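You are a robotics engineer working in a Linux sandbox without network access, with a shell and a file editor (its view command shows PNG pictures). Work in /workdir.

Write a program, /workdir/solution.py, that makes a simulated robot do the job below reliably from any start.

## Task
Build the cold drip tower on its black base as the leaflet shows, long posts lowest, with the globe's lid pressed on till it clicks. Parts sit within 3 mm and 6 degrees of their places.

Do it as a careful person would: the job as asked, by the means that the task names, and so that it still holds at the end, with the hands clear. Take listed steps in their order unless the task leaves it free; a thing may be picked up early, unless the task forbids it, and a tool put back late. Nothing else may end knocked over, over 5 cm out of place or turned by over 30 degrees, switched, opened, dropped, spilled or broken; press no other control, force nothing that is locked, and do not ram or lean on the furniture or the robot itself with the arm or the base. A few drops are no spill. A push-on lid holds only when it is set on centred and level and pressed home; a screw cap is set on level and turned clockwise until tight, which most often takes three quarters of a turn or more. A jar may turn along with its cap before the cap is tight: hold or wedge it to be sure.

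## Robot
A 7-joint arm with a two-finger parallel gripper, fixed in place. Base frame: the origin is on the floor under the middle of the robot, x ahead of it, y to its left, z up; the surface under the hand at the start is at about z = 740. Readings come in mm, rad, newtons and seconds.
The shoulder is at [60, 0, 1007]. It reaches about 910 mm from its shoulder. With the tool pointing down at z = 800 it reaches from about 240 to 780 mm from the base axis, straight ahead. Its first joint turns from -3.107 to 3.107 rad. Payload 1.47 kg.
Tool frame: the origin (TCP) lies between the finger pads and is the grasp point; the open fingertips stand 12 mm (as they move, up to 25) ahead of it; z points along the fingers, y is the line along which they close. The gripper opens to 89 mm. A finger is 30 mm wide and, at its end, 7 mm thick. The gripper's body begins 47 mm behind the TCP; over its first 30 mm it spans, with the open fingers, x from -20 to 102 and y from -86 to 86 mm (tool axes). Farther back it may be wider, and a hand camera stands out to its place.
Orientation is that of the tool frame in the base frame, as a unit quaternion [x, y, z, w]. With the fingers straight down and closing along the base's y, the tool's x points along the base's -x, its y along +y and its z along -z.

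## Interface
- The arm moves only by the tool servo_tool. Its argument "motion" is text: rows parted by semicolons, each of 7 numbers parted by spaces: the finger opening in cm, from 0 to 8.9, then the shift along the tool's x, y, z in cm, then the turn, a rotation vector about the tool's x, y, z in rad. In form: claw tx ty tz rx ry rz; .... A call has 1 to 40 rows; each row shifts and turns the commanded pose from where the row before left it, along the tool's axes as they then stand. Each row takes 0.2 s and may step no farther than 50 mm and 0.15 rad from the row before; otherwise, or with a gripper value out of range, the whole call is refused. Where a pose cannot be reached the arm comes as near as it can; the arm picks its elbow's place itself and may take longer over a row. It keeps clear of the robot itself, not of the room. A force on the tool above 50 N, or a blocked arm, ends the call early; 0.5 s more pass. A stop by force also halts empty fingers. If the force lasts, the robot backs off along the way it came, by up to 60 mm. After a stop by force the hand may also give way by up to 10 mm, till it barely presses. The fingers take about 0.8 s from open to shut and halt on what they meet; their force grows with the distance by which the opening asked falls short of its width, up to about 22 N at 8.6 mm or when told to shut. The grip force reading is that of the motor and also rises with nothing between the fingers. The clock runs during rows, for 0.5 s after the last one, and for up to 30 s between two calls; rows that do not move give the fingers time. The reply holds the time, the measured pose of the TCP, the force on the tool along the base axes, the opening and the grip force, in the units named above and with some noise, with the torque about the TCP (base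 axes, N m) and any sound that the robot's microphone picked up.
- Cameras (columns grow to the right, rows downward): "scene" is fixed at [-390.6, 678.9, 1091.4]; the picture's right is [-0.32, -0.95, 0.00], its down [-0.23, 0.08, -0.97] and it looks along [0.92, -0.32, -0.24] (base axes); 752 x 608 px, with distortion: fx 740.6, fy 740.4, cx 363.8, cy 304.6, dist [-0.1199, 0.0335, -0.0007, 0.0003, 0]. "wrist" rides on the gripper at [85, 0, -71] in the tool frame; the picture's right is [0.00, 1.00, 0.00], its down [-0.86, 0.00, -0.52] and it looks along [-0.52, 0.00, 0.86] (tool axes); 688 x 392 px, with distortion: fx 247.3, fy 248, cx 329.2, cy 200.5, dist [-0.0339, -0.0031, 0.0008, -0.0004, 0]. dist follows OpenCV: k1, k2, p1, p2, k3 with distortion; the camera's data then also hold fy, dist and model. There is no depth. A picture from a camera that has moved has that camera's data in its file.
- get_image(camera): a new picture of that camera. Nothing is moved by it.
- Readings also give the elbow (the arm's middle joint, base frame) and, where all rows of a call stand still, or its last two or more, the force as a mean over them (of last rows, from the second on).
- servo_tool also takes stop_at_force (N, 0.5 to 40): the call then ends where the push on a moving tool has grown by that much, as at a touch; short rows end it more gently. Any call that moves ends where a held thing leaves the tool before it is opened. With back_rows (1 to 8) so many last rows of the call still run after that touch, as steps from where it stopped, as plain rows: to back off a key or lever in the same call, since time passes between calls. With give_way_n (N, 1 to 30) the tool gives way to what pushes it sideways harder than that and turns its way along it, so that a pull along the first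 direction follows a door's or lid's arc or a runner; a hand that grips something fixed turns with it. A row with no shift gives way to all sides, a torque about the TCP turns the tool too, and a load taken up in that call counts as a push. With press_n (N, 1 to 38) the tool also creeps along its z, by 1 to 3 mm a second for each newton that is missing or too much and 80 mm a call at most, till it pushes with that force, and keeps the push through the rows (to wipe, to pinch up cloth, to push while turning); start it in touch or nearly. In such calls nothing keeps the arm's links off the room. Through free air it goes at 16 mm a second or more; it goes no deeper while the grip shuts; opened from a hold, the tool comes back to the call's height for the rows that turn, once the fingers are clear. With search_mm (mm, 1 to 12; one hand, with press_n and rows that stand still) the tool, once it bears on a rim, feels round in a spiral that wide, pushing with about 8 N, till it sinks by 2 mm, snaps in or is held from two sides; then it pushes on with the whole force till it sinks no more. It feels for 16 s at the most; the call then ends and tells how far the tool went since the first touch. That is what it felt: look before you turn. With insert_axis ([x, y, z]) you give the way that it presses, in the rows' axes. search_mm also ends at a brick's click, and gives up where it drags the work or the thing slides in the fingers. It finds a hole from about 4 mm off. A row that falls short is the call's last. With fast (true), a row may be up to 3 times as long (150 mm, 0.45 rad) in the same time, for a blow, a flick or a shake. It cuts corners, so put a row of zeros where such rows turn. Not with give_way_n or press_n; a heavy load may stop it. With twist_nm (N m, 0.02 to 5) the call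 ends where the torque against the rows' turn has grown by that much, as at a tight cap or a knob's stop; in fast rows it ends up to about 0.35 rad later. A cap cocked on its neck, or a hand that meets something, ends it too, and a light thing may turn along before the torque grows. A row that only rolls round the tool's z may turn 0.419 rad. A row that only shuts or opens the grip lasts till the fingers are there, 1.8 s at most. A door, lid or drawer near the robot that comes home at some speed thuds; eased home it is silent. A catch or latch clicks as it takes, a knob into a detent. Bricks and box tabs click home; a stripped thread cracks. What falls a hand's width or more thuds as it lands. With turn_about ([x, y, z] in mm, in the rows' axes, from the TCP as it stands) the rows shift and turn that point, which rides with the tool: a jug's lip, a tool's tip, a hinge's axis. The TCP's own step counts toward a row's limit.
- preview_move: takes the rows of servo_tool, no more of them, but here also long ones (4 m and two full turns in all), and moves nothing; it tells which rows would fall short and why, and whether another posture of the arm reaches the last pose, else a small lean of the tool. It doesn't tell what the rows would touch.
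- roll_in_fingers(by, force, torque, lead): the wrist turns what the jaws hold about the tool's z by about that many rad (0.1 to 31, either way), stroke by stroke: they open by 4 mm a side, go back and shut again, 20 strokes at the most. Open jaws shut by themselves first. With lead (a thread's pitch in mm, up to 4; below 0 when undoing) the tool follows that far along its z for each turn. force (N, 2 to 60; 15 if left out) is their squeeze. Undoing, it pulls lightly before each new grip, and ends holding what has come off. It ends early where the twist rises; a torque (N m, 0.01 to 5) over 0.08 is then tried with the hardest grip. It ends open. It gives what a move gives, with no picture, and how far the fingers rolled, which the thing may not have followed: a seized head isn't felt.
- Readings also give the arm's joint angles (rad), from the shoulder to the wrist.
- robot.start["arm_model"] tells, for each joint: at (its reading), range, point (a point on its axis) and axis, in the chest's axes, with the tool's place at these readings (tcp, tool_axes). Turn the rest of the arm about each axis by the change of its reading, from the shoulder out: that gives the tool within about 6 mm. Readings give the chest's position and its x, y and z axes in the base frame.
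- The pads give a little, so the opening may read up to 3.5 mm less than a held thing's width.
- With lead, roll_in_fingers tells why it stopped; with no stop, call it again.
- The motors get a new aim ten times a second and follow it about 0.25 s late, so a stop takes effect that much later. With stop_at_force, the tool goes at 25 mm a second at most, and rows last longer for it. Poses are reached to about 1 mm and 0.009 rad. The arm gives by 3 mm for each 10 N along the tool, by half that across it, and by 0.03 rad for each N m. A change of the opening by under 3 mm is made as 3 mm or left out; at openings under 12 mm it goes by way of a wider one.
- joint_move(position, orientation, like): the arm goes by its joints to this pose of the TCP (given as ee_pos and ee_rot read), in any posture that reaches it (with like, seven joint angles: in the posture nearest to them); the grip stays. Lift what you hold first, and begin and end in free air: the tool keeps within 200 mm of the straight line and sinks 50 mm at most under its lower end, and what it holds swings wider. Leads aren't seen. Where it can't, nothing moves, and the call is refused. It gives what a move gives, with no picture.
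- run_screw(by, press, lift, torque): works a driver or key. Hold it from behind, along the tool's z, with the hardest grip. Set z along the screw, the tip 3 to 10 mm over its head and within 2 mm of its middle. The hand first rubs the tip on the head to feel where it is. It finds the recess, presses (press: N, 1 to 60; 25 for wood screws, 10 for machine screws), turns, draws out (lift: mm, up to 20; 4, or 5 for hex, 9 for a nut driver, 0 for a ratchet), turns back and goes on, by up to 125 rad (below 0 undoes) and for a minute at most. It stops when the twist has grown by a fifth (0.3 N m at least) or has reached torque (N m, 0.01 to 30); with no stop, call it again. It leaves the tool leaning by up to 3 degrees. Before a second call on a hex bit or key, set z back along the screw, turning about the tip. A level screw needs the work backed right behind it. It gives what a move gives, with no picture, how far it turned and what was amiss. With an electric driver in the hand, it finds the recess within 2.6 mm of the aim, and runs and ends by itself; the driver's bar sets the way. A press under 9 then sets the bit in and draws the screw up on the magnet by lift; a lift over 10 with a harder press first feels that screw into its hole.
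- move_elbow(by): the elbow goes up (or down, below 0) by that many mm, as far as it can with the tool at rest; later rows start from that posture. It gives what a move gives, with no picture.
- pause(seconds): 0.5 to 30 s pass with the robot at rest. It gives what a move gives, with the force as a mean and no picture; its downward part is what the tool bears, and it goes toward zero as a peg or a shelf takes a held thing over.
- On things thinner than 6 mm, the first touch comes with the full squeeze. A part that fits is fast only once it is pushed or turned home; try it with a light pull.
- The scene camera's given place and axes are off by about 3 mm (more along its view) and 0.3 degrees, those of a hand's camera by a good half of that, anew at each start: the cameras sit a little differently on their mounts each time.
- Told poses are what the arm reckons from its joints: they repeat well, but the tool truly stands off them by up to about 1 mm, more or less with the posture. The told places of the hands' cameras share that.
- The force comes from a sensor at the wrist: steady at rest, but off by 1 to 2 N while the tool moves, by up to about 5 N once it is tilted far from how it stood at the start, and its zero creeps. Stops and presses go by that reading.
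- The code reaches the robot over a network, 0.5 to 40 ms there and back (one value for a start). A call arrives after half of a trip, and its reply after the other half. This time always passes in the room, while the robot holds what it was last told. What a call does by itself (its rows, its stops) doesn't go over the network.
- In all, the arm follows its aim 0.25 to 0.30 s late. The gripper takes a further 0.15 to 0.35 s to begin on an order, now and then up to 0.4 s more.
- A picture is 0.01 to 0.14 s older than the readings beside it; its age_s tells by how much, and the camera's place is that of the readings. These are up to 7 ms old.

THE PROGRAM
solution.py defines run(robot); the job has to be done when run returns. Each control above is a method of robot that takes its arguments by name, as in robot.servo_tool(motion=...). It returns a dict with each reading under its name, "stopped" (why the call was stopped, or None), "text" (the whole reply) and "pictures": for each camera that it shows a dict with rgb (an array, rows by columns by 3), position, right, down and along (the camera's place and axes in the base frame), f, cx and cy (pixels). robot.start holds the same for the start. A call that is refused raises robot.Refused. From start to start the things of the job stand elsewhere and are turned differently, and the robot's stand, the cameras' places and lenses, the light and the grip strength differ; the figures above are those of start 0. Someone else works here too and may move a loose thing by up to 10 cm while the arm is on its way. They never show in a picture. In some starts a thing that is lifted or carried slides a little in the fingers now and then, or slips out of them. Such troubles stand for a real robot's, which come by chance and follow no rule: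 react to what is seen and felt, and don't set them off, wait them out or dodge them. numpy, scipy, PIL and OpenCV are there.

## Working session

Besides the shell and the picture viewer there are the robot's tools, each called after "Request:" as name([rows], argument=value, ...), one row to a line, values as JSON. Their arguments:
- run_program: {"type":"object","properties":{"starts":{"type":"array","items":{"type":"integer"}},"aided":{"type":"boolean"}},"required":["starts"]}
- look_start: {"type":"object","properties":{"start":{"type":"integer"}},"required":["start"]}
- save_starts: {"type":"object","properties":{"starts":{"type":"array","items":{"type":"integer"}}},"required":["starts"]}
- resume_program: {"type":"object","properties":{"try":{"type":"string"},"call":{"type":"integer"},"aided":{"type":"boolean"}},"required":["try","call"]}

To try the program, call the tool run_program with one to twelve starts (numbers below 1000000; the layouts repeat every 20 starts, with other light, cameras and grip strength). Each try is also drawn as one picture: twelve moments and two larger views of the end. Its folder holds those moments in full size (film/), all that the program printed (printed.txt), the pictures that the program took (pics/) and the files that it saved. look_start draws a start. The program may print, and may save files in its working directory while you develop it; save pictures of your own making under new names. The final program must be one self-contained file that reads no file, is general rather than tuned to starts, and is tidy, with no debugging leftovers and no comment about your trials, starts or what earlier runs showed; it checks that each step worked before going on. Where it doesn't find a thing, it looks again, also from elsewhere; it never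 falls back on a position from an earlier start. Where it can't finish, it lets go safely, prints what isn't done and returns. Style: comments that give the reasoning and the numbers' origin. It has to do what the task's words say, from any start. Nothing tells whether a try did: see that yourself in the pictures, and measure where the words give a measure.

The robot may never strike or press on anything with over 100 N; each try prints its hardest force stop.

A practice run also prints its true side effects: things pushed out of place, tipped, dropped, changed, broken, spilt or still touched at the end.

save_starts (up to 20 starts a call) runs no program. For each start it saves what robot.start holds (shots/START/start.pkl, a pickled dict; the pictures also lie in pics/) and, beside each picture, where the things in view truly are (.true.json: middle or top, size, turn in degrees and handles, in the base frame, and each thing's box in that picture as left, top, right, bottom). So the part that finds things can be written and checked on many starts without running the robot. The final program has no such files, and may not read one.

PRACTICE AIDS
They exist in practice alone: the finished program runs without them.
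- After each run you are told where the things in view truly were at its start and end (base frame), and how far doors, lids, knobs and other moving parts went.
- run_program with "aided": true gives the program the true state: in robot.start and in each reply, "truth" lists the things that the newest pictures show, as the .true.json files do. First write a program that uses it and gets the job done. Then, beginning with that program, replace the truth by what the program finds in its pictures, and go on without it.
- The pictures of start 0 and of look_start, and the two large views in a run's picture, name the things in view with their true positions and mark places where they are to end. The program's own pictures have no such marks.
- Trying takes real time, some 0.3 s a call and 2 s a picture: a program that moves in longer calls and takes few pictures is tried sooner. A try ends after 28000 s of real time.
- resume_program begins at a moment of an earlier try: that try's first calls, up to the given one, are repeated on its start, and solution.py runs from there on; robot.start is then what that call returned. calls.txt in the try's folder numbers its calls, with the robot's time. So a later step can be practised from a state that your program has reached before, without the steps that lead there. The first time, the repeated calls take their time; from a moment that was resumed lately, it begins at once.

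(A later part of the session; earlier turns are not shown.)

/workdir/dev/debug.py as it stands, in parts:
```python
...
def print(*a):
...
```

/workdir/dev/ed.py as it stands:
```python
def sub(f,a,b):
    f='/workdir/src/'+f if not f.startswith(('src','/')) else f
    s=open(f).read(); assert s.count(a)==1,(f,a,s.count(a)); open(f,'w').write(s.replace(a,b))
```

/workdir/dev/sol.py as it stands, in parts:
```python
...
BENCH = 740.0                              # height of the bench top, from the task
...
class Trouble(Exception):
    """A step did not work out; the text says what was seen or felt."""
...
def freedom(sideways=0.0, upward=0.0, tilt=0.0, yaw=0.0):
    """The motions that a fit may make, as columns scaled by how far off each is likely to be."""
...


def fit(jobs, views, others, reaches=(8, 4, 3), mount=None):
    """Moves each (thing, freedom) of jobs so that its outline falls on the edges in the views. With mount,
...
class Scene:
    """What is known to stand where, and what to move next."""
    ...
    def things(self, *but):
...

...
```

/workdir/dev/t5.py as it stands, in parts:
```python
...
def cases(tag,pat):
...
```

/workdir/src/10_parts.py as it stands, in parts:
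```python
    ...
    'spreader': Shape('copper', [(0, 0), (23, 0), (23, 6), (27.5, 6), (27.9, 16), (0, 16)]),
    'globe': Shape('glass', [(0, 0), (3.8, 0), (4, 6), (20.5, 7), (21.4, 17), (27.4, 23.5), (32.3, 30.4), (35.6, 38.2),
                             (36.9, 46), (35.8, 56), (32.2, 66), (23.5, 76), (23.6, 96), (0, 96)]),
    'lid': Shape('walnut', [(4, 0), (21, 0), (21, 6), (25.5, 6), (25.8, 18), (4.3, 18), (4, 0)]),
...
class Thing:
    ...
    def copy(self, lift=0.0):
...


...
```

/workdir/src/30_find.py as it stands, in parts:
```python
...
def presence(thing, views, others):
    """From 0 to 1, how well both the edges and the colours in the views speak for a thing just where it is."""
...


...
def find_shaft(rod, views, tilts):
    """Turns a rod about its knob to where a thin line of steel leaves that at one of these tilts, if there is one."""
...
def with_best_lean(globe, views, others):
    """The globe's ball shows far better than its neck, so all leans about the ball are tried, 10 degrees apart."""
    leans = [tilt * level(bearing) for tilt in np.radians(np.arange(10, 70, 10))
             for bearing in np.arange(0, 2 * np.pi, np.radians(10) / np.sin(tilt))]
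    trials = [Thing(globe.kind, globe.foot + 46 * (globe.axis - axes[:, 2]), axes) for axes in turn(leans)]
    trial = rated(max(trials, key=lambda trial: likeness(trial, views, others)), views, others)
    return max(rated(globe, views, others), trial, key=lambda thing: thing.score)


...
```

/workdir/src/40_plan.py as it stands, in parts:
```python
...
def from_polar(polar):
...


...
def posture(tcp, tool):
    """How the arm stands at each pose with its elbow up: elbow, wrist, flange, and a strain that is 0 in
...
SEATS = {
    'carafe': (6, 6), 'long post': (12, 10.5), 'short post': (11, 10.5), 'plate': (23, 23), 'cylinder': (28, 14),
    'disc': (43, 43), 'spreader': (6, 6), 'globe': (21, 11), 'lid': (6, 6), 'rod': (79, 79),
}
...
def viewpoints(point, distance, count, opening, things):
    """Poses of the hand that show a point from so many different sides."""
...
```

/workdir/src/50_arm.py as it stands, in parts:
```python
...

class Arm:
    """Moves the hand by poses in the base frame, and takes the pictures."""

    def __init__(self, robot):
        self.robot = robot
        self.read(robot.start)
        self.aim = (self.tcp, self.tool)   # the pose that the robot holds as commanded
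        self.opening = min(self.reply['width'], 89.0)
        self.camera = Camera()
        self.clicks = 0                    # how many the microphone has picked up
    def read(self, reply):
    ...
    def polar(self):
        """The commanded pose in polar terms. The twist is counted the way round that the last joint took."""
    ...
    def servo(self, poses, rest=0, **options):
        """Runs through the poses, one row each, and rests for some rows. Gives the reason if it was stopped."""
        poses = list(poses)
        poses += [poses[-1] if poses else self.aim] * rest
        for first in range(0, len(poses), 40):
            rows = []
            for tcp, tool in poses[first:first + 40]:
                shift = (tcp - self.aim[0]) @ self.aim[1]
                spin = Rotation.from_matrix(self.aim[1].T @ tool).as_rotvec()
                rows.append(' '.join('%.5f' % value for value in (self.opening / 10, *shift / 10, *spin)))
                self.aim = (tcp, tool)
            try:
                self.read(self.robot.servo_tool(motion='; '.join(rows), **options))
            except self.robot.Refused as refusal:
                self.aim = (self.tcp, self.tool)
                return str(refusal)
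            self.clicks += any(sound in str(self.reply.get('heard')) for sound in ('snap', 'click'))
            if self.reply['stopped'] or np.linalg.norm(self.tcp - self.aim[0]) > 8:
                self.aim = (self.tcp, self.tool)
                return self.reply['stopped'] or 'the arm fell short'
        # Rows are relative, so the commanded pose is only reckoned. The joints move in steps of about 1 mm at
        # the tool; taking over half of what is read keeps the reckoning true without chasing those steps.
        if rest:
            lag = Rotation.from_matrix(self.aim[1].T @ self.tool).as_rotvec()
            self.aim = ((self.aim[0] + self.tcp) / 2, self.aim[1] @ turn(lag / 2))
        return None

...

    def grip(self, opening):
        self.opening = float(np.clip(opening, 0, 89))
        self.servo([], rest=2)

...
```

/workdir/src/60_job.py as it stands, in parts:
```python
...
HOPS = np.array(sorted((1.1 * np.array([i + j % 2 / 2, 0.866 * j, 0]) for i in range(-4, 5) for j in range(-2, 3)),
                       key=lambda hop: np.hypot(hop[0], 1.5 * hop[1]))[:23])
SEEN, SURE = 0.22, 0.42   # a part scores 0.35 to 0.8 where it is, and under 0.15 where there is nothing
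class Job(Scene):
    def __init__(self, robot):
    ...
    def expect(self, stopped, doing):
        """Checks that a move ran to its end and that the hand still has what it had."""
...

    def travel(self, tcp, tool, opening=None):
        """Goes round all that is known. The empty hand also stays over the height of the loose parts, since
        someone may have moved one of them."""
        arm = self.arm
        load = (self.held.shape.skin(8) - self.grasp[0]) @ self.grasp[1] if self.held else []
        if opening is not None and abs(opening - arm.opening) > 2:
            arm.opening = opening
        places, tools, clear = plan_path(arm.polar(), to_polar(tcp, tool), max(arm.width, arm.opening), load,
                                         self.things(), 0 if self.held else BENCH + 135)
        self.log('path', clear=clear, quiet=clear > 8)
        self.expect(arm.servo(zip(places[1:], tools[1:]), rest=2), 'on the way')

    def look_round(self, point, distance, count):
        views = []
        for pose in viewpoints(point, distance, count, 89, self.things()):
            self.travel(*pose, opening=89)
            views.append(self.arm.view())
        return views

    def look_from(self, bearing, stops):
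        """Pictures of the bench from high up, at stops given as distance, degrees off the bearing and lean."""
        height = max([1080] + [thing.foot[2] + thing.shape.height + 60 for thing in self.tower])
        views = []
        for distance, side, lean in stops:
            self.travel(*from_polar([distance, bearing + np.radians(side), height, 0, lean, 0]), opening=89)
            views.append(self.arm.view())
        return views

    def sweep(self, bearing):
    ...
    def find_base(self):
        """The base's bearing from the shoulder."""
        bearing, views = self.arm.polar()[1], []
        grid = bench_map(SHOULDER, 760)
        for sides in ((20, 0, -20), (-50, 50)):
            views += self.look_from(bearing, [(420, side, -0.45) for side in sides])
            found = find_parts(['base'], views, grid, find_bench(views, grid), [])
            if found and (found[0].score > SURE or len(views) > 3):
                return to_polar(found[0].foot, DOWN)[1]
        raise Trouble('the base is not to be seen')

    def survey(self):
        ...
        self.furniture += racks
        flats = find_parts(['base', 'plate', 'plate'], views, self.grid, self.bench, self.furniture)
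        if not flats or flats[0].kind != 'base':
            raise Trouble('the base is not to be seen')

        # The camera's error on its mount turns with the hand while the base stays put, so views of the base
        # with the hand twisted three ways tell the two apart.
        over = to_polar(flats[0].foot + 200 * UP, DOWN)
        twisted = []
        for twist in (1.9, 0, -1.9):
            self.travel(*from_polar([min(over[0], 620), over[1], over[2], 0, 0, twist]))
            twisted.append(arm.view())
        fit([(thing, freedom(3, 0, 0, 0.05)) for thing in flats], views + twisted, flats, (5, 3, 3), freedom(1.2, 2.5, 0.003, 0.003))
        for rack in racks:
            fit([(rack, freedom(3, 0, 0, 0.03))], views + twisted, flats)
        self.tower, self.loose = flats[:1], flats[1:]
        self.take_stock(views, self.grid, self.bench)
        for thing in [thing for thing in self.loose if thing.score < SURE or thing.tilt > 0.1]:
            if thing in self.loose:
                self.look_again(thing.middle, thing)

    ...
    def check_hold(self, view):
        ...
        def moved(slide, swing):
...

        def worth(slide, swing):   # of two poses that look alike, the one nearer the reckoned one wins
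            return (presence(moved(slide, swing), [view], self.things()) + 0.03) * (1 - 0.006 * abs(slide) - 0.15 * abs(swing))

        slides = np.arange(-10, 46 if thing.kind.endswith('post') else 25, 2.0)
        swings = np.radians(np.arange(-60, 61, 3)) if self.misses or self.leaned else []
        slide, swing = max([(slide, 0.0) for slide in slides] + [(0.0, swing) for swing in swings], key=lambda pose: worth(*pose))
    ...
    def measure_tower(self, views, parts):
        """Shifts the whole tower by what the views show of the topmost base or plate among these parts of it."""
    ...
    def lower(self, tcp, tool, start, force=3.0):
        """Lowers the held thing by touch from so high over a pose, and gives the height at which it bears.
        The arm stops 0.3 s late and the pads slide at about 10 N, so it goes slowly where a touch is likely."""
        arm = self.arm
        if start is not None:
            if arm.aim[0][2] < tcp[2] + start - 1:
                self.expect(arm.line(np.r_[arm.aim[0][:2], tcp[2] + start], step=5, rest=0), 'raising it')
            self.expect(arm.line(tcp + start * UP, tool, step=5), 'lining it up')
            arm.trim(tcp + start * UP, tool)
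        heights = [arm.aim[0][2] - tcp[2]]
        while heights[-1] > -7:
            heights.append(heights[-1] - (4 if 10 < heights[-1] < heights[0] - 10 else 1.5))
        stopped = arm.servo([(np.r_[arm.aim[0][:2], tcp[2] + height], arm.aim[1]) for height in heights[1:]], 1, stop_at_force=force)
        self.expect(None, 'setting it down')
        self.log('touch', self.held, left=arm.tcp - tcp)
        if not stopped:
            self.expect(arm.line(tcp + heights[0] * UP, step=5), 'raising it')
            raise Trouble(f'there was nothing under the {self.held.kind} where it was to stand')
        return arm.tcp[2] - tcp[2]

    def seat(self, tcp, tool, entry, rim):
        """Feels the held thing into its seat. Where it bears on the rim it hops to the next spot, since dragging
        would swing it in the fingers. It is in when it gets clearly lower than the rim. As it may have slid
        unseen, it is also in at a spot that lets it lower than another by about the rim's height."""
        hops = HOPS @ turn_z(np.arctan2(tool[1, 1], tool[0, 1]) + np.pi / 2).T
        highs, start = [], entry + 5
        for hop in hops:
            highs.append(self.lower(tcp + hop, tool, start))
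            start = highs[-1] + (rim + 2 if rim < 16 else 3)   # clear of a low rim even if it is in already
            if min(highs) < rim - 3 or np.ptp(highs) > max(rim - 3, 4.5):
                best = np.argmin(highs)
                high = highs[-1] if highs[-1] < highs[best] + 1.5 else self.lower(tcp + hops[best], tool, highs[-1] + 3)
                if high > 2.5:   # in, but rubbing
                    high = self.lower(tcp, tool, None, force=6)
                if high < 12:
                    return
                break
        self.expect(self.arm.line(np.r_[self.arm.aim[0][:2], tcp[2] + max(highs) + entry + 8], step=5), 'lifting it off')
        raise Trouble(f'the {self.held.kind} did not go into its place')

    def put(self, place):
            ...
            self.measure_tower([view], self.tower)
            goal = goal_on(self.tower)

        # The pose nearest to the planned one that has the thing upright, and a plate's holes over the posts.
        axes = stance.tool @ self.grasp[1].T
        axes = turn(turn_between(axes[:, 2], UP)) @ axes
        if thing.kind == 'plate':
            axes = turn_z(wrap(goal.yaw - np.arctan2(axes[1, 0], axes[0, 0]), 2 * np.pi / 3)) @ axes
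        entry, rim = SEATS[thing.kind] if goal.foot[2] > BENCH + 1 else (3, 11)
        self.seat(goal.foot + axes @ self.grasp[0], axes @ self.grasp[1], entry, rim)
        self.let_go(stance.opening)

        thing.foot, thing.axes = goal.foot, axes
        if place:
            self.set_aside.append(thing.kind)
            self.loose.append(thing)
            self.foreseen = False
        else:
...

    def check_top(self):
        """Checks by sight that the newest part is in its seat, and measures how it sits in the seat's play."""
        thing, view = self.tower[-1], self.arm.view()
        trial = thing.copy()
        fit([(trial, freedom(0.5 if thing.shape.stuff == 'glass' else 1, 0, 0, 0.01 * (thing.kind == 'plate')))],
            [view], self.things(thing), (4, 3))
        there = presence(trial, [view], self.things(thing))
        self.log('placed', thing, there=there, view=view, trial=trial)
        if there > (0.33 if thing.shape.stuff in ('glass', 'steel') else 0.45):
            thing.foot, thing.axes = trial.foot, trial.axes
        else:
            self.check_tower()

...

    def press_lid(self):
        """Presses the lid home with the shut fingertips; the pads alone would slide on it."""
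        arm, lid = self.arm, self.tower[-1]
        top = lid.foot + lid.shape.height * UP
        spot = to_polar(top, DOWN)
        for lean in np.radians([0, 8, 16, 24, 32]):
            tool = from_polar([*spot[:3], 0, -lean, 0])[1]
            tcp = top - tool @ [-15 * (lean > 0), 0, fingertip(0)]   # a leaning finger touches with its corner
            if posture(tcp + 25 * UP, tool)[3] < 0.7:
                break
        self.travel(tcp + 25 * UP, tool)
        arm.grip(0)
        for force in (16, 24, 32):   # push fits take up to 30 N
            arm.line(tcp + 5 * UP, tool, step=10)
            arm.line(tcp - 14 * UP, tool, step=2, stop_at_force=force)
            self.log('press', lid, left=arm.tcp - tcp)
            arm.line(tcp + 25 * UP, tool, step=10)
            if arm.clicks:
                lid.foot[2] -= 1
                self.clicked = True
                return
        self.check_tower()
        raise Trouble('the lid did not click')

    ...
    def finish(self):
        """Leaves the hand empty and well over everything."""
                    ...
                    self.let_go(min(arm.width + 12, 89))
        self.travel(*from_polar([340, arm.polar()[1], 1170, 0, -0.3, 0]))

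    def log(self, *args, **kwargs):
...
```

View /tmp/v/a.png

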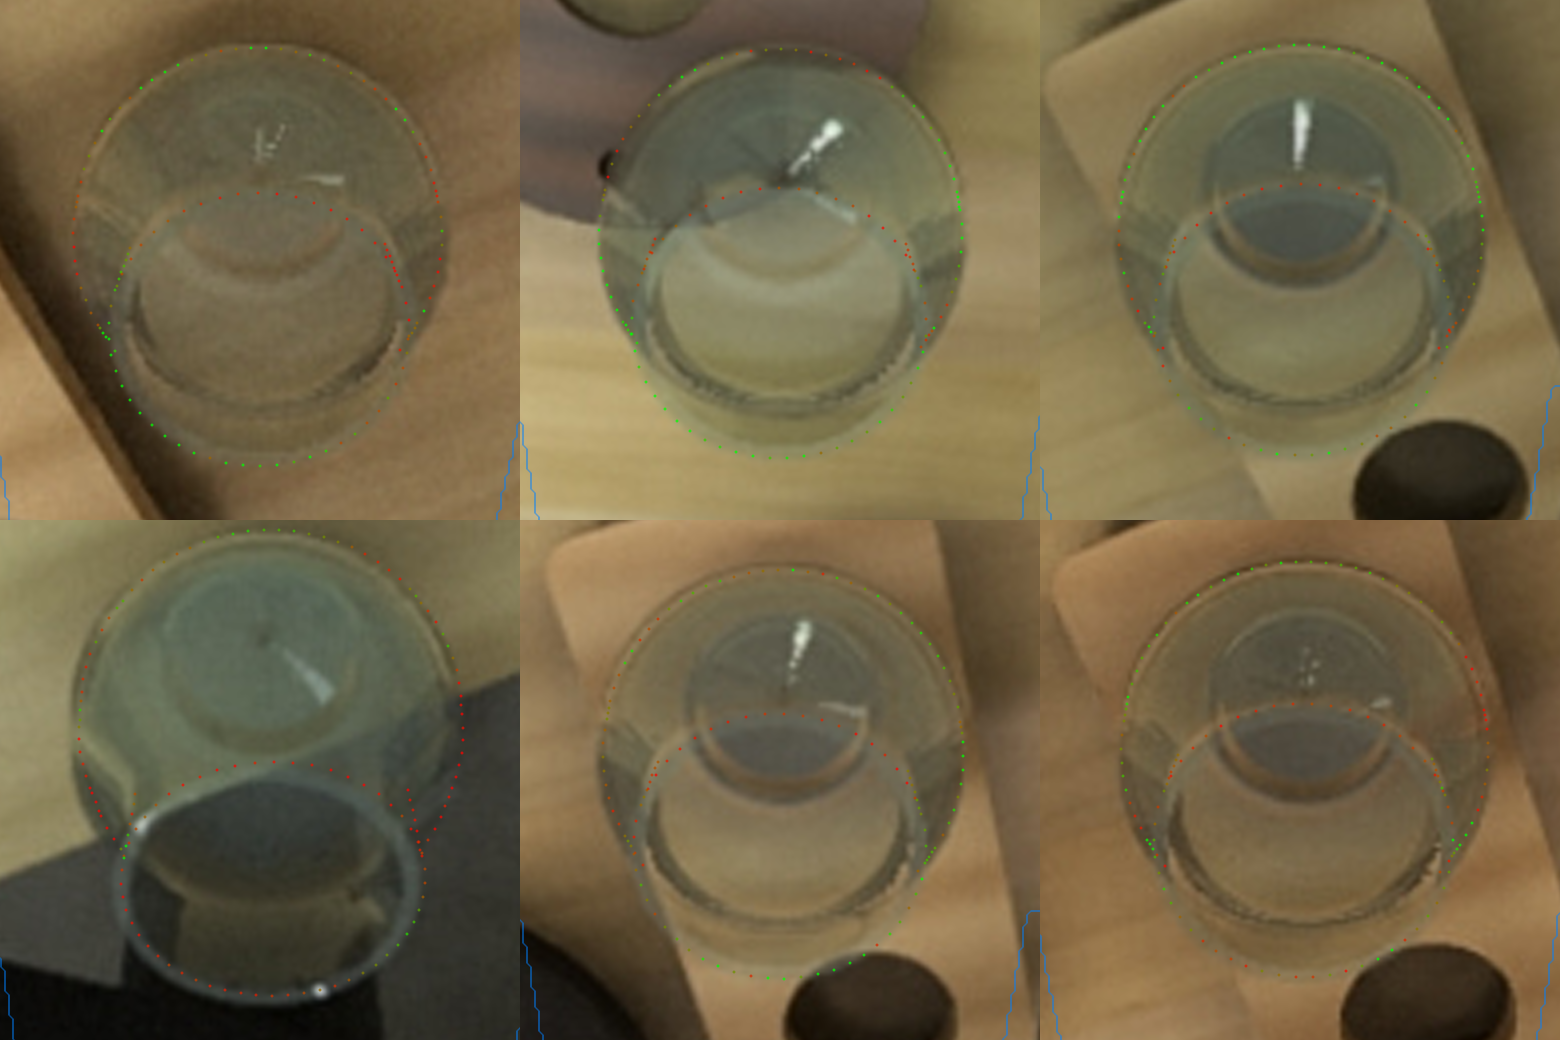

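```bash
cd /workdir; python3 - <<'E'
import sys; sys.path.insert(0,'dev')
from ed import sub
sub('10_parts.py','''(21.4, 17), (27.4, 23.5), (32.3, 30.4), (35.6, 38.2),
                             (36.9, 46), (35.8, 56), (32.2, 66), (23.5, 76), (23.6, 96), (0, 96)]),''','''(21.4, 17), (27.6, 24.5), (32.5, 31.4), (35.8, 39.2),
                             (37.1, 47), (36, 57), (32.4, 67), (24.4, 76), (24.5, 96), (0, 96)]),''')
sub('30_find.py',"globe.foot + 46 * (globe.axis - axes[:, 2])","globe.foot + 47 * (globe.axis - axes[:, 2])")
sub('40_plan.py',"""    'disc': (43, 43), 'spreader': (6, 6), 'globe': (21, 11), 'lid': (6, 6), 'rod': (79, 79),""","""    'disc': (43, 43), 'spreader': (6, 6), 'upper plate': (12, 12), 'globe': (21, 11), 'lid': (6, 6), 'rod': (79, 79),""")
# arm
sub('50_arm.py','''class Arm:
''','''SHORT = 'the arm fell short'


class Arm:
''')
sub('50_arm.py',"return self.reply['stopped'] or 'the arm fell short'","return self.reply['stopped'] or SHORT")
sub('50_arm.py','''    def grip(self''','''    def raise_elbow(self):
        """All clearances are reckoned with the elbow up, but the arm may start with it, or let it drift, aside."""
        if self.reply['elbow'][2] < posture(self.tcp, self.tool)[0][2] - 30:
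            try:
                self.read(self.robot.move_elbow(by=300))
            except self.robot.Refused:
                return
            self.aim = (self.tcp, self.tool)

    def grip(self''')
sub('60_job.py','''    def travel(self, tcp, tool, opening=None):
        """Goes round all that is known. The empty hand also stays over the height of the loose parts, since
        someone may have moved one of them."""
        arm = self.arm
''','''    def travel(self, tcp, tool, opening=None, exact=True):
        """Goes round all that is known. The empty hand also stays over the height of the loose parts, since
        someone may have moved one of them."""
        arm = self.arm
        arm.raise_elbow()
''')
sub('60_job.py','''        self.expect(arm.servo(zip(places[1:], tools[1:]), rest=2), 'on the way')

    def look_round(self, point, distance, count):
        views = []
        for pose in viewpoints(point, distance, count, 89, self.things()):
            self.travel(*pose, opening=89)
            views.append(self.arm.view())
        return views
''','''        stopped = arm.servo(zip(places[1:], tools[1:]), rest=2)
        self.expect(stopped if exact or stopped != SHORT else None, 'on the way')

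    def view_from(self, tcp, tool):
        """A picture from this pose, or from as near to it as the arm gets."""
        self.travel(tcp, tool, opening=89, exact=False)
        return self.arm.view()

    def look_round(self, point, distance, count):
        return [self.view_from(*pose) for pose in viewpoints(point, distance, count, 89, self.things())]
''')
sub('60_job.py','''        """Pictures of the bench from high up, at stops given as distance, degrees off the bearing and lean."""
        height = max([1080] + [thing.foot[2] + thing.shape.height + 60 for thing in self.tower])
        views = []
        for distance, side, lean in stops:
            self.travel(*from_polar([distance, bearing + np.radians(side), height, 0, lean, 0]), opening=89)
            views.append(self.arm.view())
        return views
''','''        """Pictures of the bench from high up, at stops given as distance, degrees off the bearing and lean.
        With the hand so near, the first joint may stand 1 rad past the bearing, so that is kept under 1.6."""
        height = max([1080] + [thing.foot[2] + thing.shape.height + 60 for thing in self.tower])
        return [self.view_from(*from_polar([distance, np.clip(bearing + np.radians(side), -1.6, 1.6), height, 0, lean, 0]))
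                for distance, side, lean in stops]
''')
sub('60_job.py',"bearing, views = self.arm.polar()[1], []","bearing, views = np.clip(self.arm.polar()[1], -0.9, 0.9), []")
sub('60_job.py','''        twisted = []
        for twist in (1.9, 0, -1.9):
            self.travel(*from_polar([min(over[0], 620), over[1], over[2], 0, 0, twist]))
            twisted.append(arm.view())
''','''        twisted = [self.view_from(*from_polar([min(over[0], 620), over[1], over[2], 0, 0, twist])) for twist in (1.9, 0, -1.9)]
''')
sub('60_job.py',"self.travel(*from_polar([340, arm.polar()[1], 1170, 0, -0.3, 0]))","self.travel(*from_polar([340, arm.polar()[1], 1170, 0, -0.3, 0]), exact=False)")
# hold
sub('60_job.py','''        def worth(slide, swing):   # of two poses that look alike, the one nearer the reckoned one wins
            return (presence(moved(slide, swing), [view], self.things()) + 0.03) * (1 - 0.006 * abs(slide) - 0.15 * abs(swing))
''','''        def worth(slide, swing):
            # Round things behind it can mimic a swung part, so until it has missed its seat a swing needs strong proof.
            doubt = 0.006 * abs(slide) + 0.15 * abs(swing) + 0.17 * (abs(swing) > 0.06 and not self.misses)
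            return (presence(moved(slide, swing), [view], self.things()) + 0.03) * (1 - doubt)
''')
# lowering
sub('60_job.py','''        while heights[-1] > -7:
            heights.append(heights[-1] - (4 if 10 < heights[-1] < heights[0] - 10 else 1.5))
''','''        while heights[-1] > -11:
            heights.append(heights[-1] - (4 if 20 < heights[-1] < heights[0] - 10 else 1.5))
''')
sub('60_job.py','''        unseen, it is also in at a spot that lets it lower than another by about the rim's height."""
        hops = HOPS @ turn_z''','''        unseen, it is also in at a spot that lets it lower than another by about the rim's height.
        The first attempt gives up early and is strict, since a second look at the part may explain the miss."""
        hops = (HOPS if self.misses else HOPS[:7]) @ turn_z''')
sub('60_job.py',"                if high < 12:\n","                if high < (12 if self.misses else 4.5):\n")
sub('60_job.py','''        entry, rim = SEATS[thing.kind] if goal.foot[2] > BENCH + 1 else (3, 11)
''','''        seat = 'upper plate' if thing.kind == 'plate' and self.tower[-1].kind == 'short post' else thing.kind
        entry, rim = SEATS[seat] if goal.foot[2] > BENCH + 1 else (3, 11)
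''')
s=open('src/60_job.py').read(); a=s.index('    def check_top(self):'); b=s.index('    def press_lid')
s=s[:a]+'''    def judge_top(self, views):
        """How well the views speak for the newest part in its seat, and the pose near there that they show
        clearly better, if there is one."""
        top = self.tower[-1]
        trial, others = top.copy(), self.things(top)
        if top.kind == 'rod':   # lying across the lid it would have its knob in much the same place
            find_shaft(trial, views, np.radians(np.arange(40, 101, 2)))
        fit([(trial, freedom(3, 5, 0.1, 0.03))], views, others)
        seated, astray = (presence(thing, views, others) for thing in (top, trial))
        self.log('checked', top, seated=seated, astray=astray, view=views[-1], trial=trial)
        off = np.linalg.norm(trial.middle - top.middle) + trial.tilt * top.span > 5
        return seated, trial if off and astray > max(1.3 * seated, SEEN) else None

    def check_top(self):
        """Measures how the newest part sits in its seat's play, and looks more closely if it may not be in it."""
        top, view = self.tower[-1], self.arm.view()
        faint, trial = top.shape.stuff in ('glass', 'steel'), top.copy()
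        fit([(trial, freedom(0.5 if faint else 1, 0, 0, 0.01 * top.shape.keyed))], [view], self.things(top), (4, 3))
        self.tower[-1] = trial
        seated, astray = self.judge_top([view])
        if astray or seated < (0.33 if faint else 0.45):
            self.tower[-1] = top
            self.check_tower()

    def check_tower(self, views=None):
        """Looks at the tower from three sides. A newest part that is not in its seat counts as loose again."""
        top = self.tower[-1]
        views = views or self.look_round(top.middle, 230, 3)
        self.measure_tower(views, self.tower[:-1])
        seated, astray = self.judge_top(views)
        if seated > SEEN and not astray:
            return
        self.tower.pop()
        self.dropped = True
        if astray:
            astray.views = views
            self.loose.append(astray)
        else:
            self.lost_at = np.r_[top.foot[:2], BENCH + 20]
        raise Trouble(f'the {top.kind} is not in its seat')

'''+s[b:]
open('src/60_job.py','w').write(s)
E
sh dev/mk.sh; cat > dev/t22.py <<'E'
from t5 import *
from collections import defaultdict
D=defaultdict(list)
for run,r,v,thing,others in cases('placed','015_*'):
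    job=Job.__new__(Job); Scene.__init__(job); oth=[o for o in others if np.linalg.norm(o.foot-thing.foot)>0.01 or o.kind!=thing.kind]
    job.furniture=oth; faint=thing.shape.stuff in('glass','steel')
    fit([(thing,freedom(0.5 if faint else 1,0,0,0.01*thing.shape.keyed))],[v],oth,(4,3)); job.tower=[thing]
    s,a=job.judge_top([v]); D[thing.kind].append('%.2f%s'%(s,'!'+run[9:] if a else ''))
for k in D: print(k,' '.join(sorted(D[k])[:12]),[x for x in D[k] if '!' in x])
E
python3 dev/t22.py
```

```text
carafe 0.41 0.44 0.45 0.47 0.49 0.50 0.51 0.51 0.56 0.56 0.58 []
long post 0.47 0.55 0.60 0.61 0.62 0.62 0.63 0.63 0.65 0.66 0.66 0.66 []
plate 0.46!28 0.53!35 0.67 0.69 0.70 0.70 0.71 0.71 0.72 0.73 0.74 0.74 ['0.46!28', '0.53!35']
cylinder 0.37 0.38 0.38 0.39 0.43 0.43 0.44 0.46 0.46 0.47 0.52 []
disc 0.35 0.37 0.44 0.45 0.46 0.46 0.50 0.51 0.51 0.52 0.53 []
spreader 0.55 0.69 0.71 0.71 0.73 0.75 0.75 0.76 0.76 0.76 0.77 []
short post 0.43 0.50 0.51 0.52 0.54 0.54 0.54 0.55 0.56 0.56 0.56 0.58 []
globe 0.44 0.48 0.49 0.49 0.50 0.51 0.52 0.54 0.55 0.55 0.56 []
lid 0.63 0.64 0.66 0.66 0.68 0.69 0.70 0.70 0.72 0.72 0.72 []
rod 0.06 0.54 0.56 0.57 0.58 0.58 0.59 0.59 0.61 0.62 0.63 []
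```

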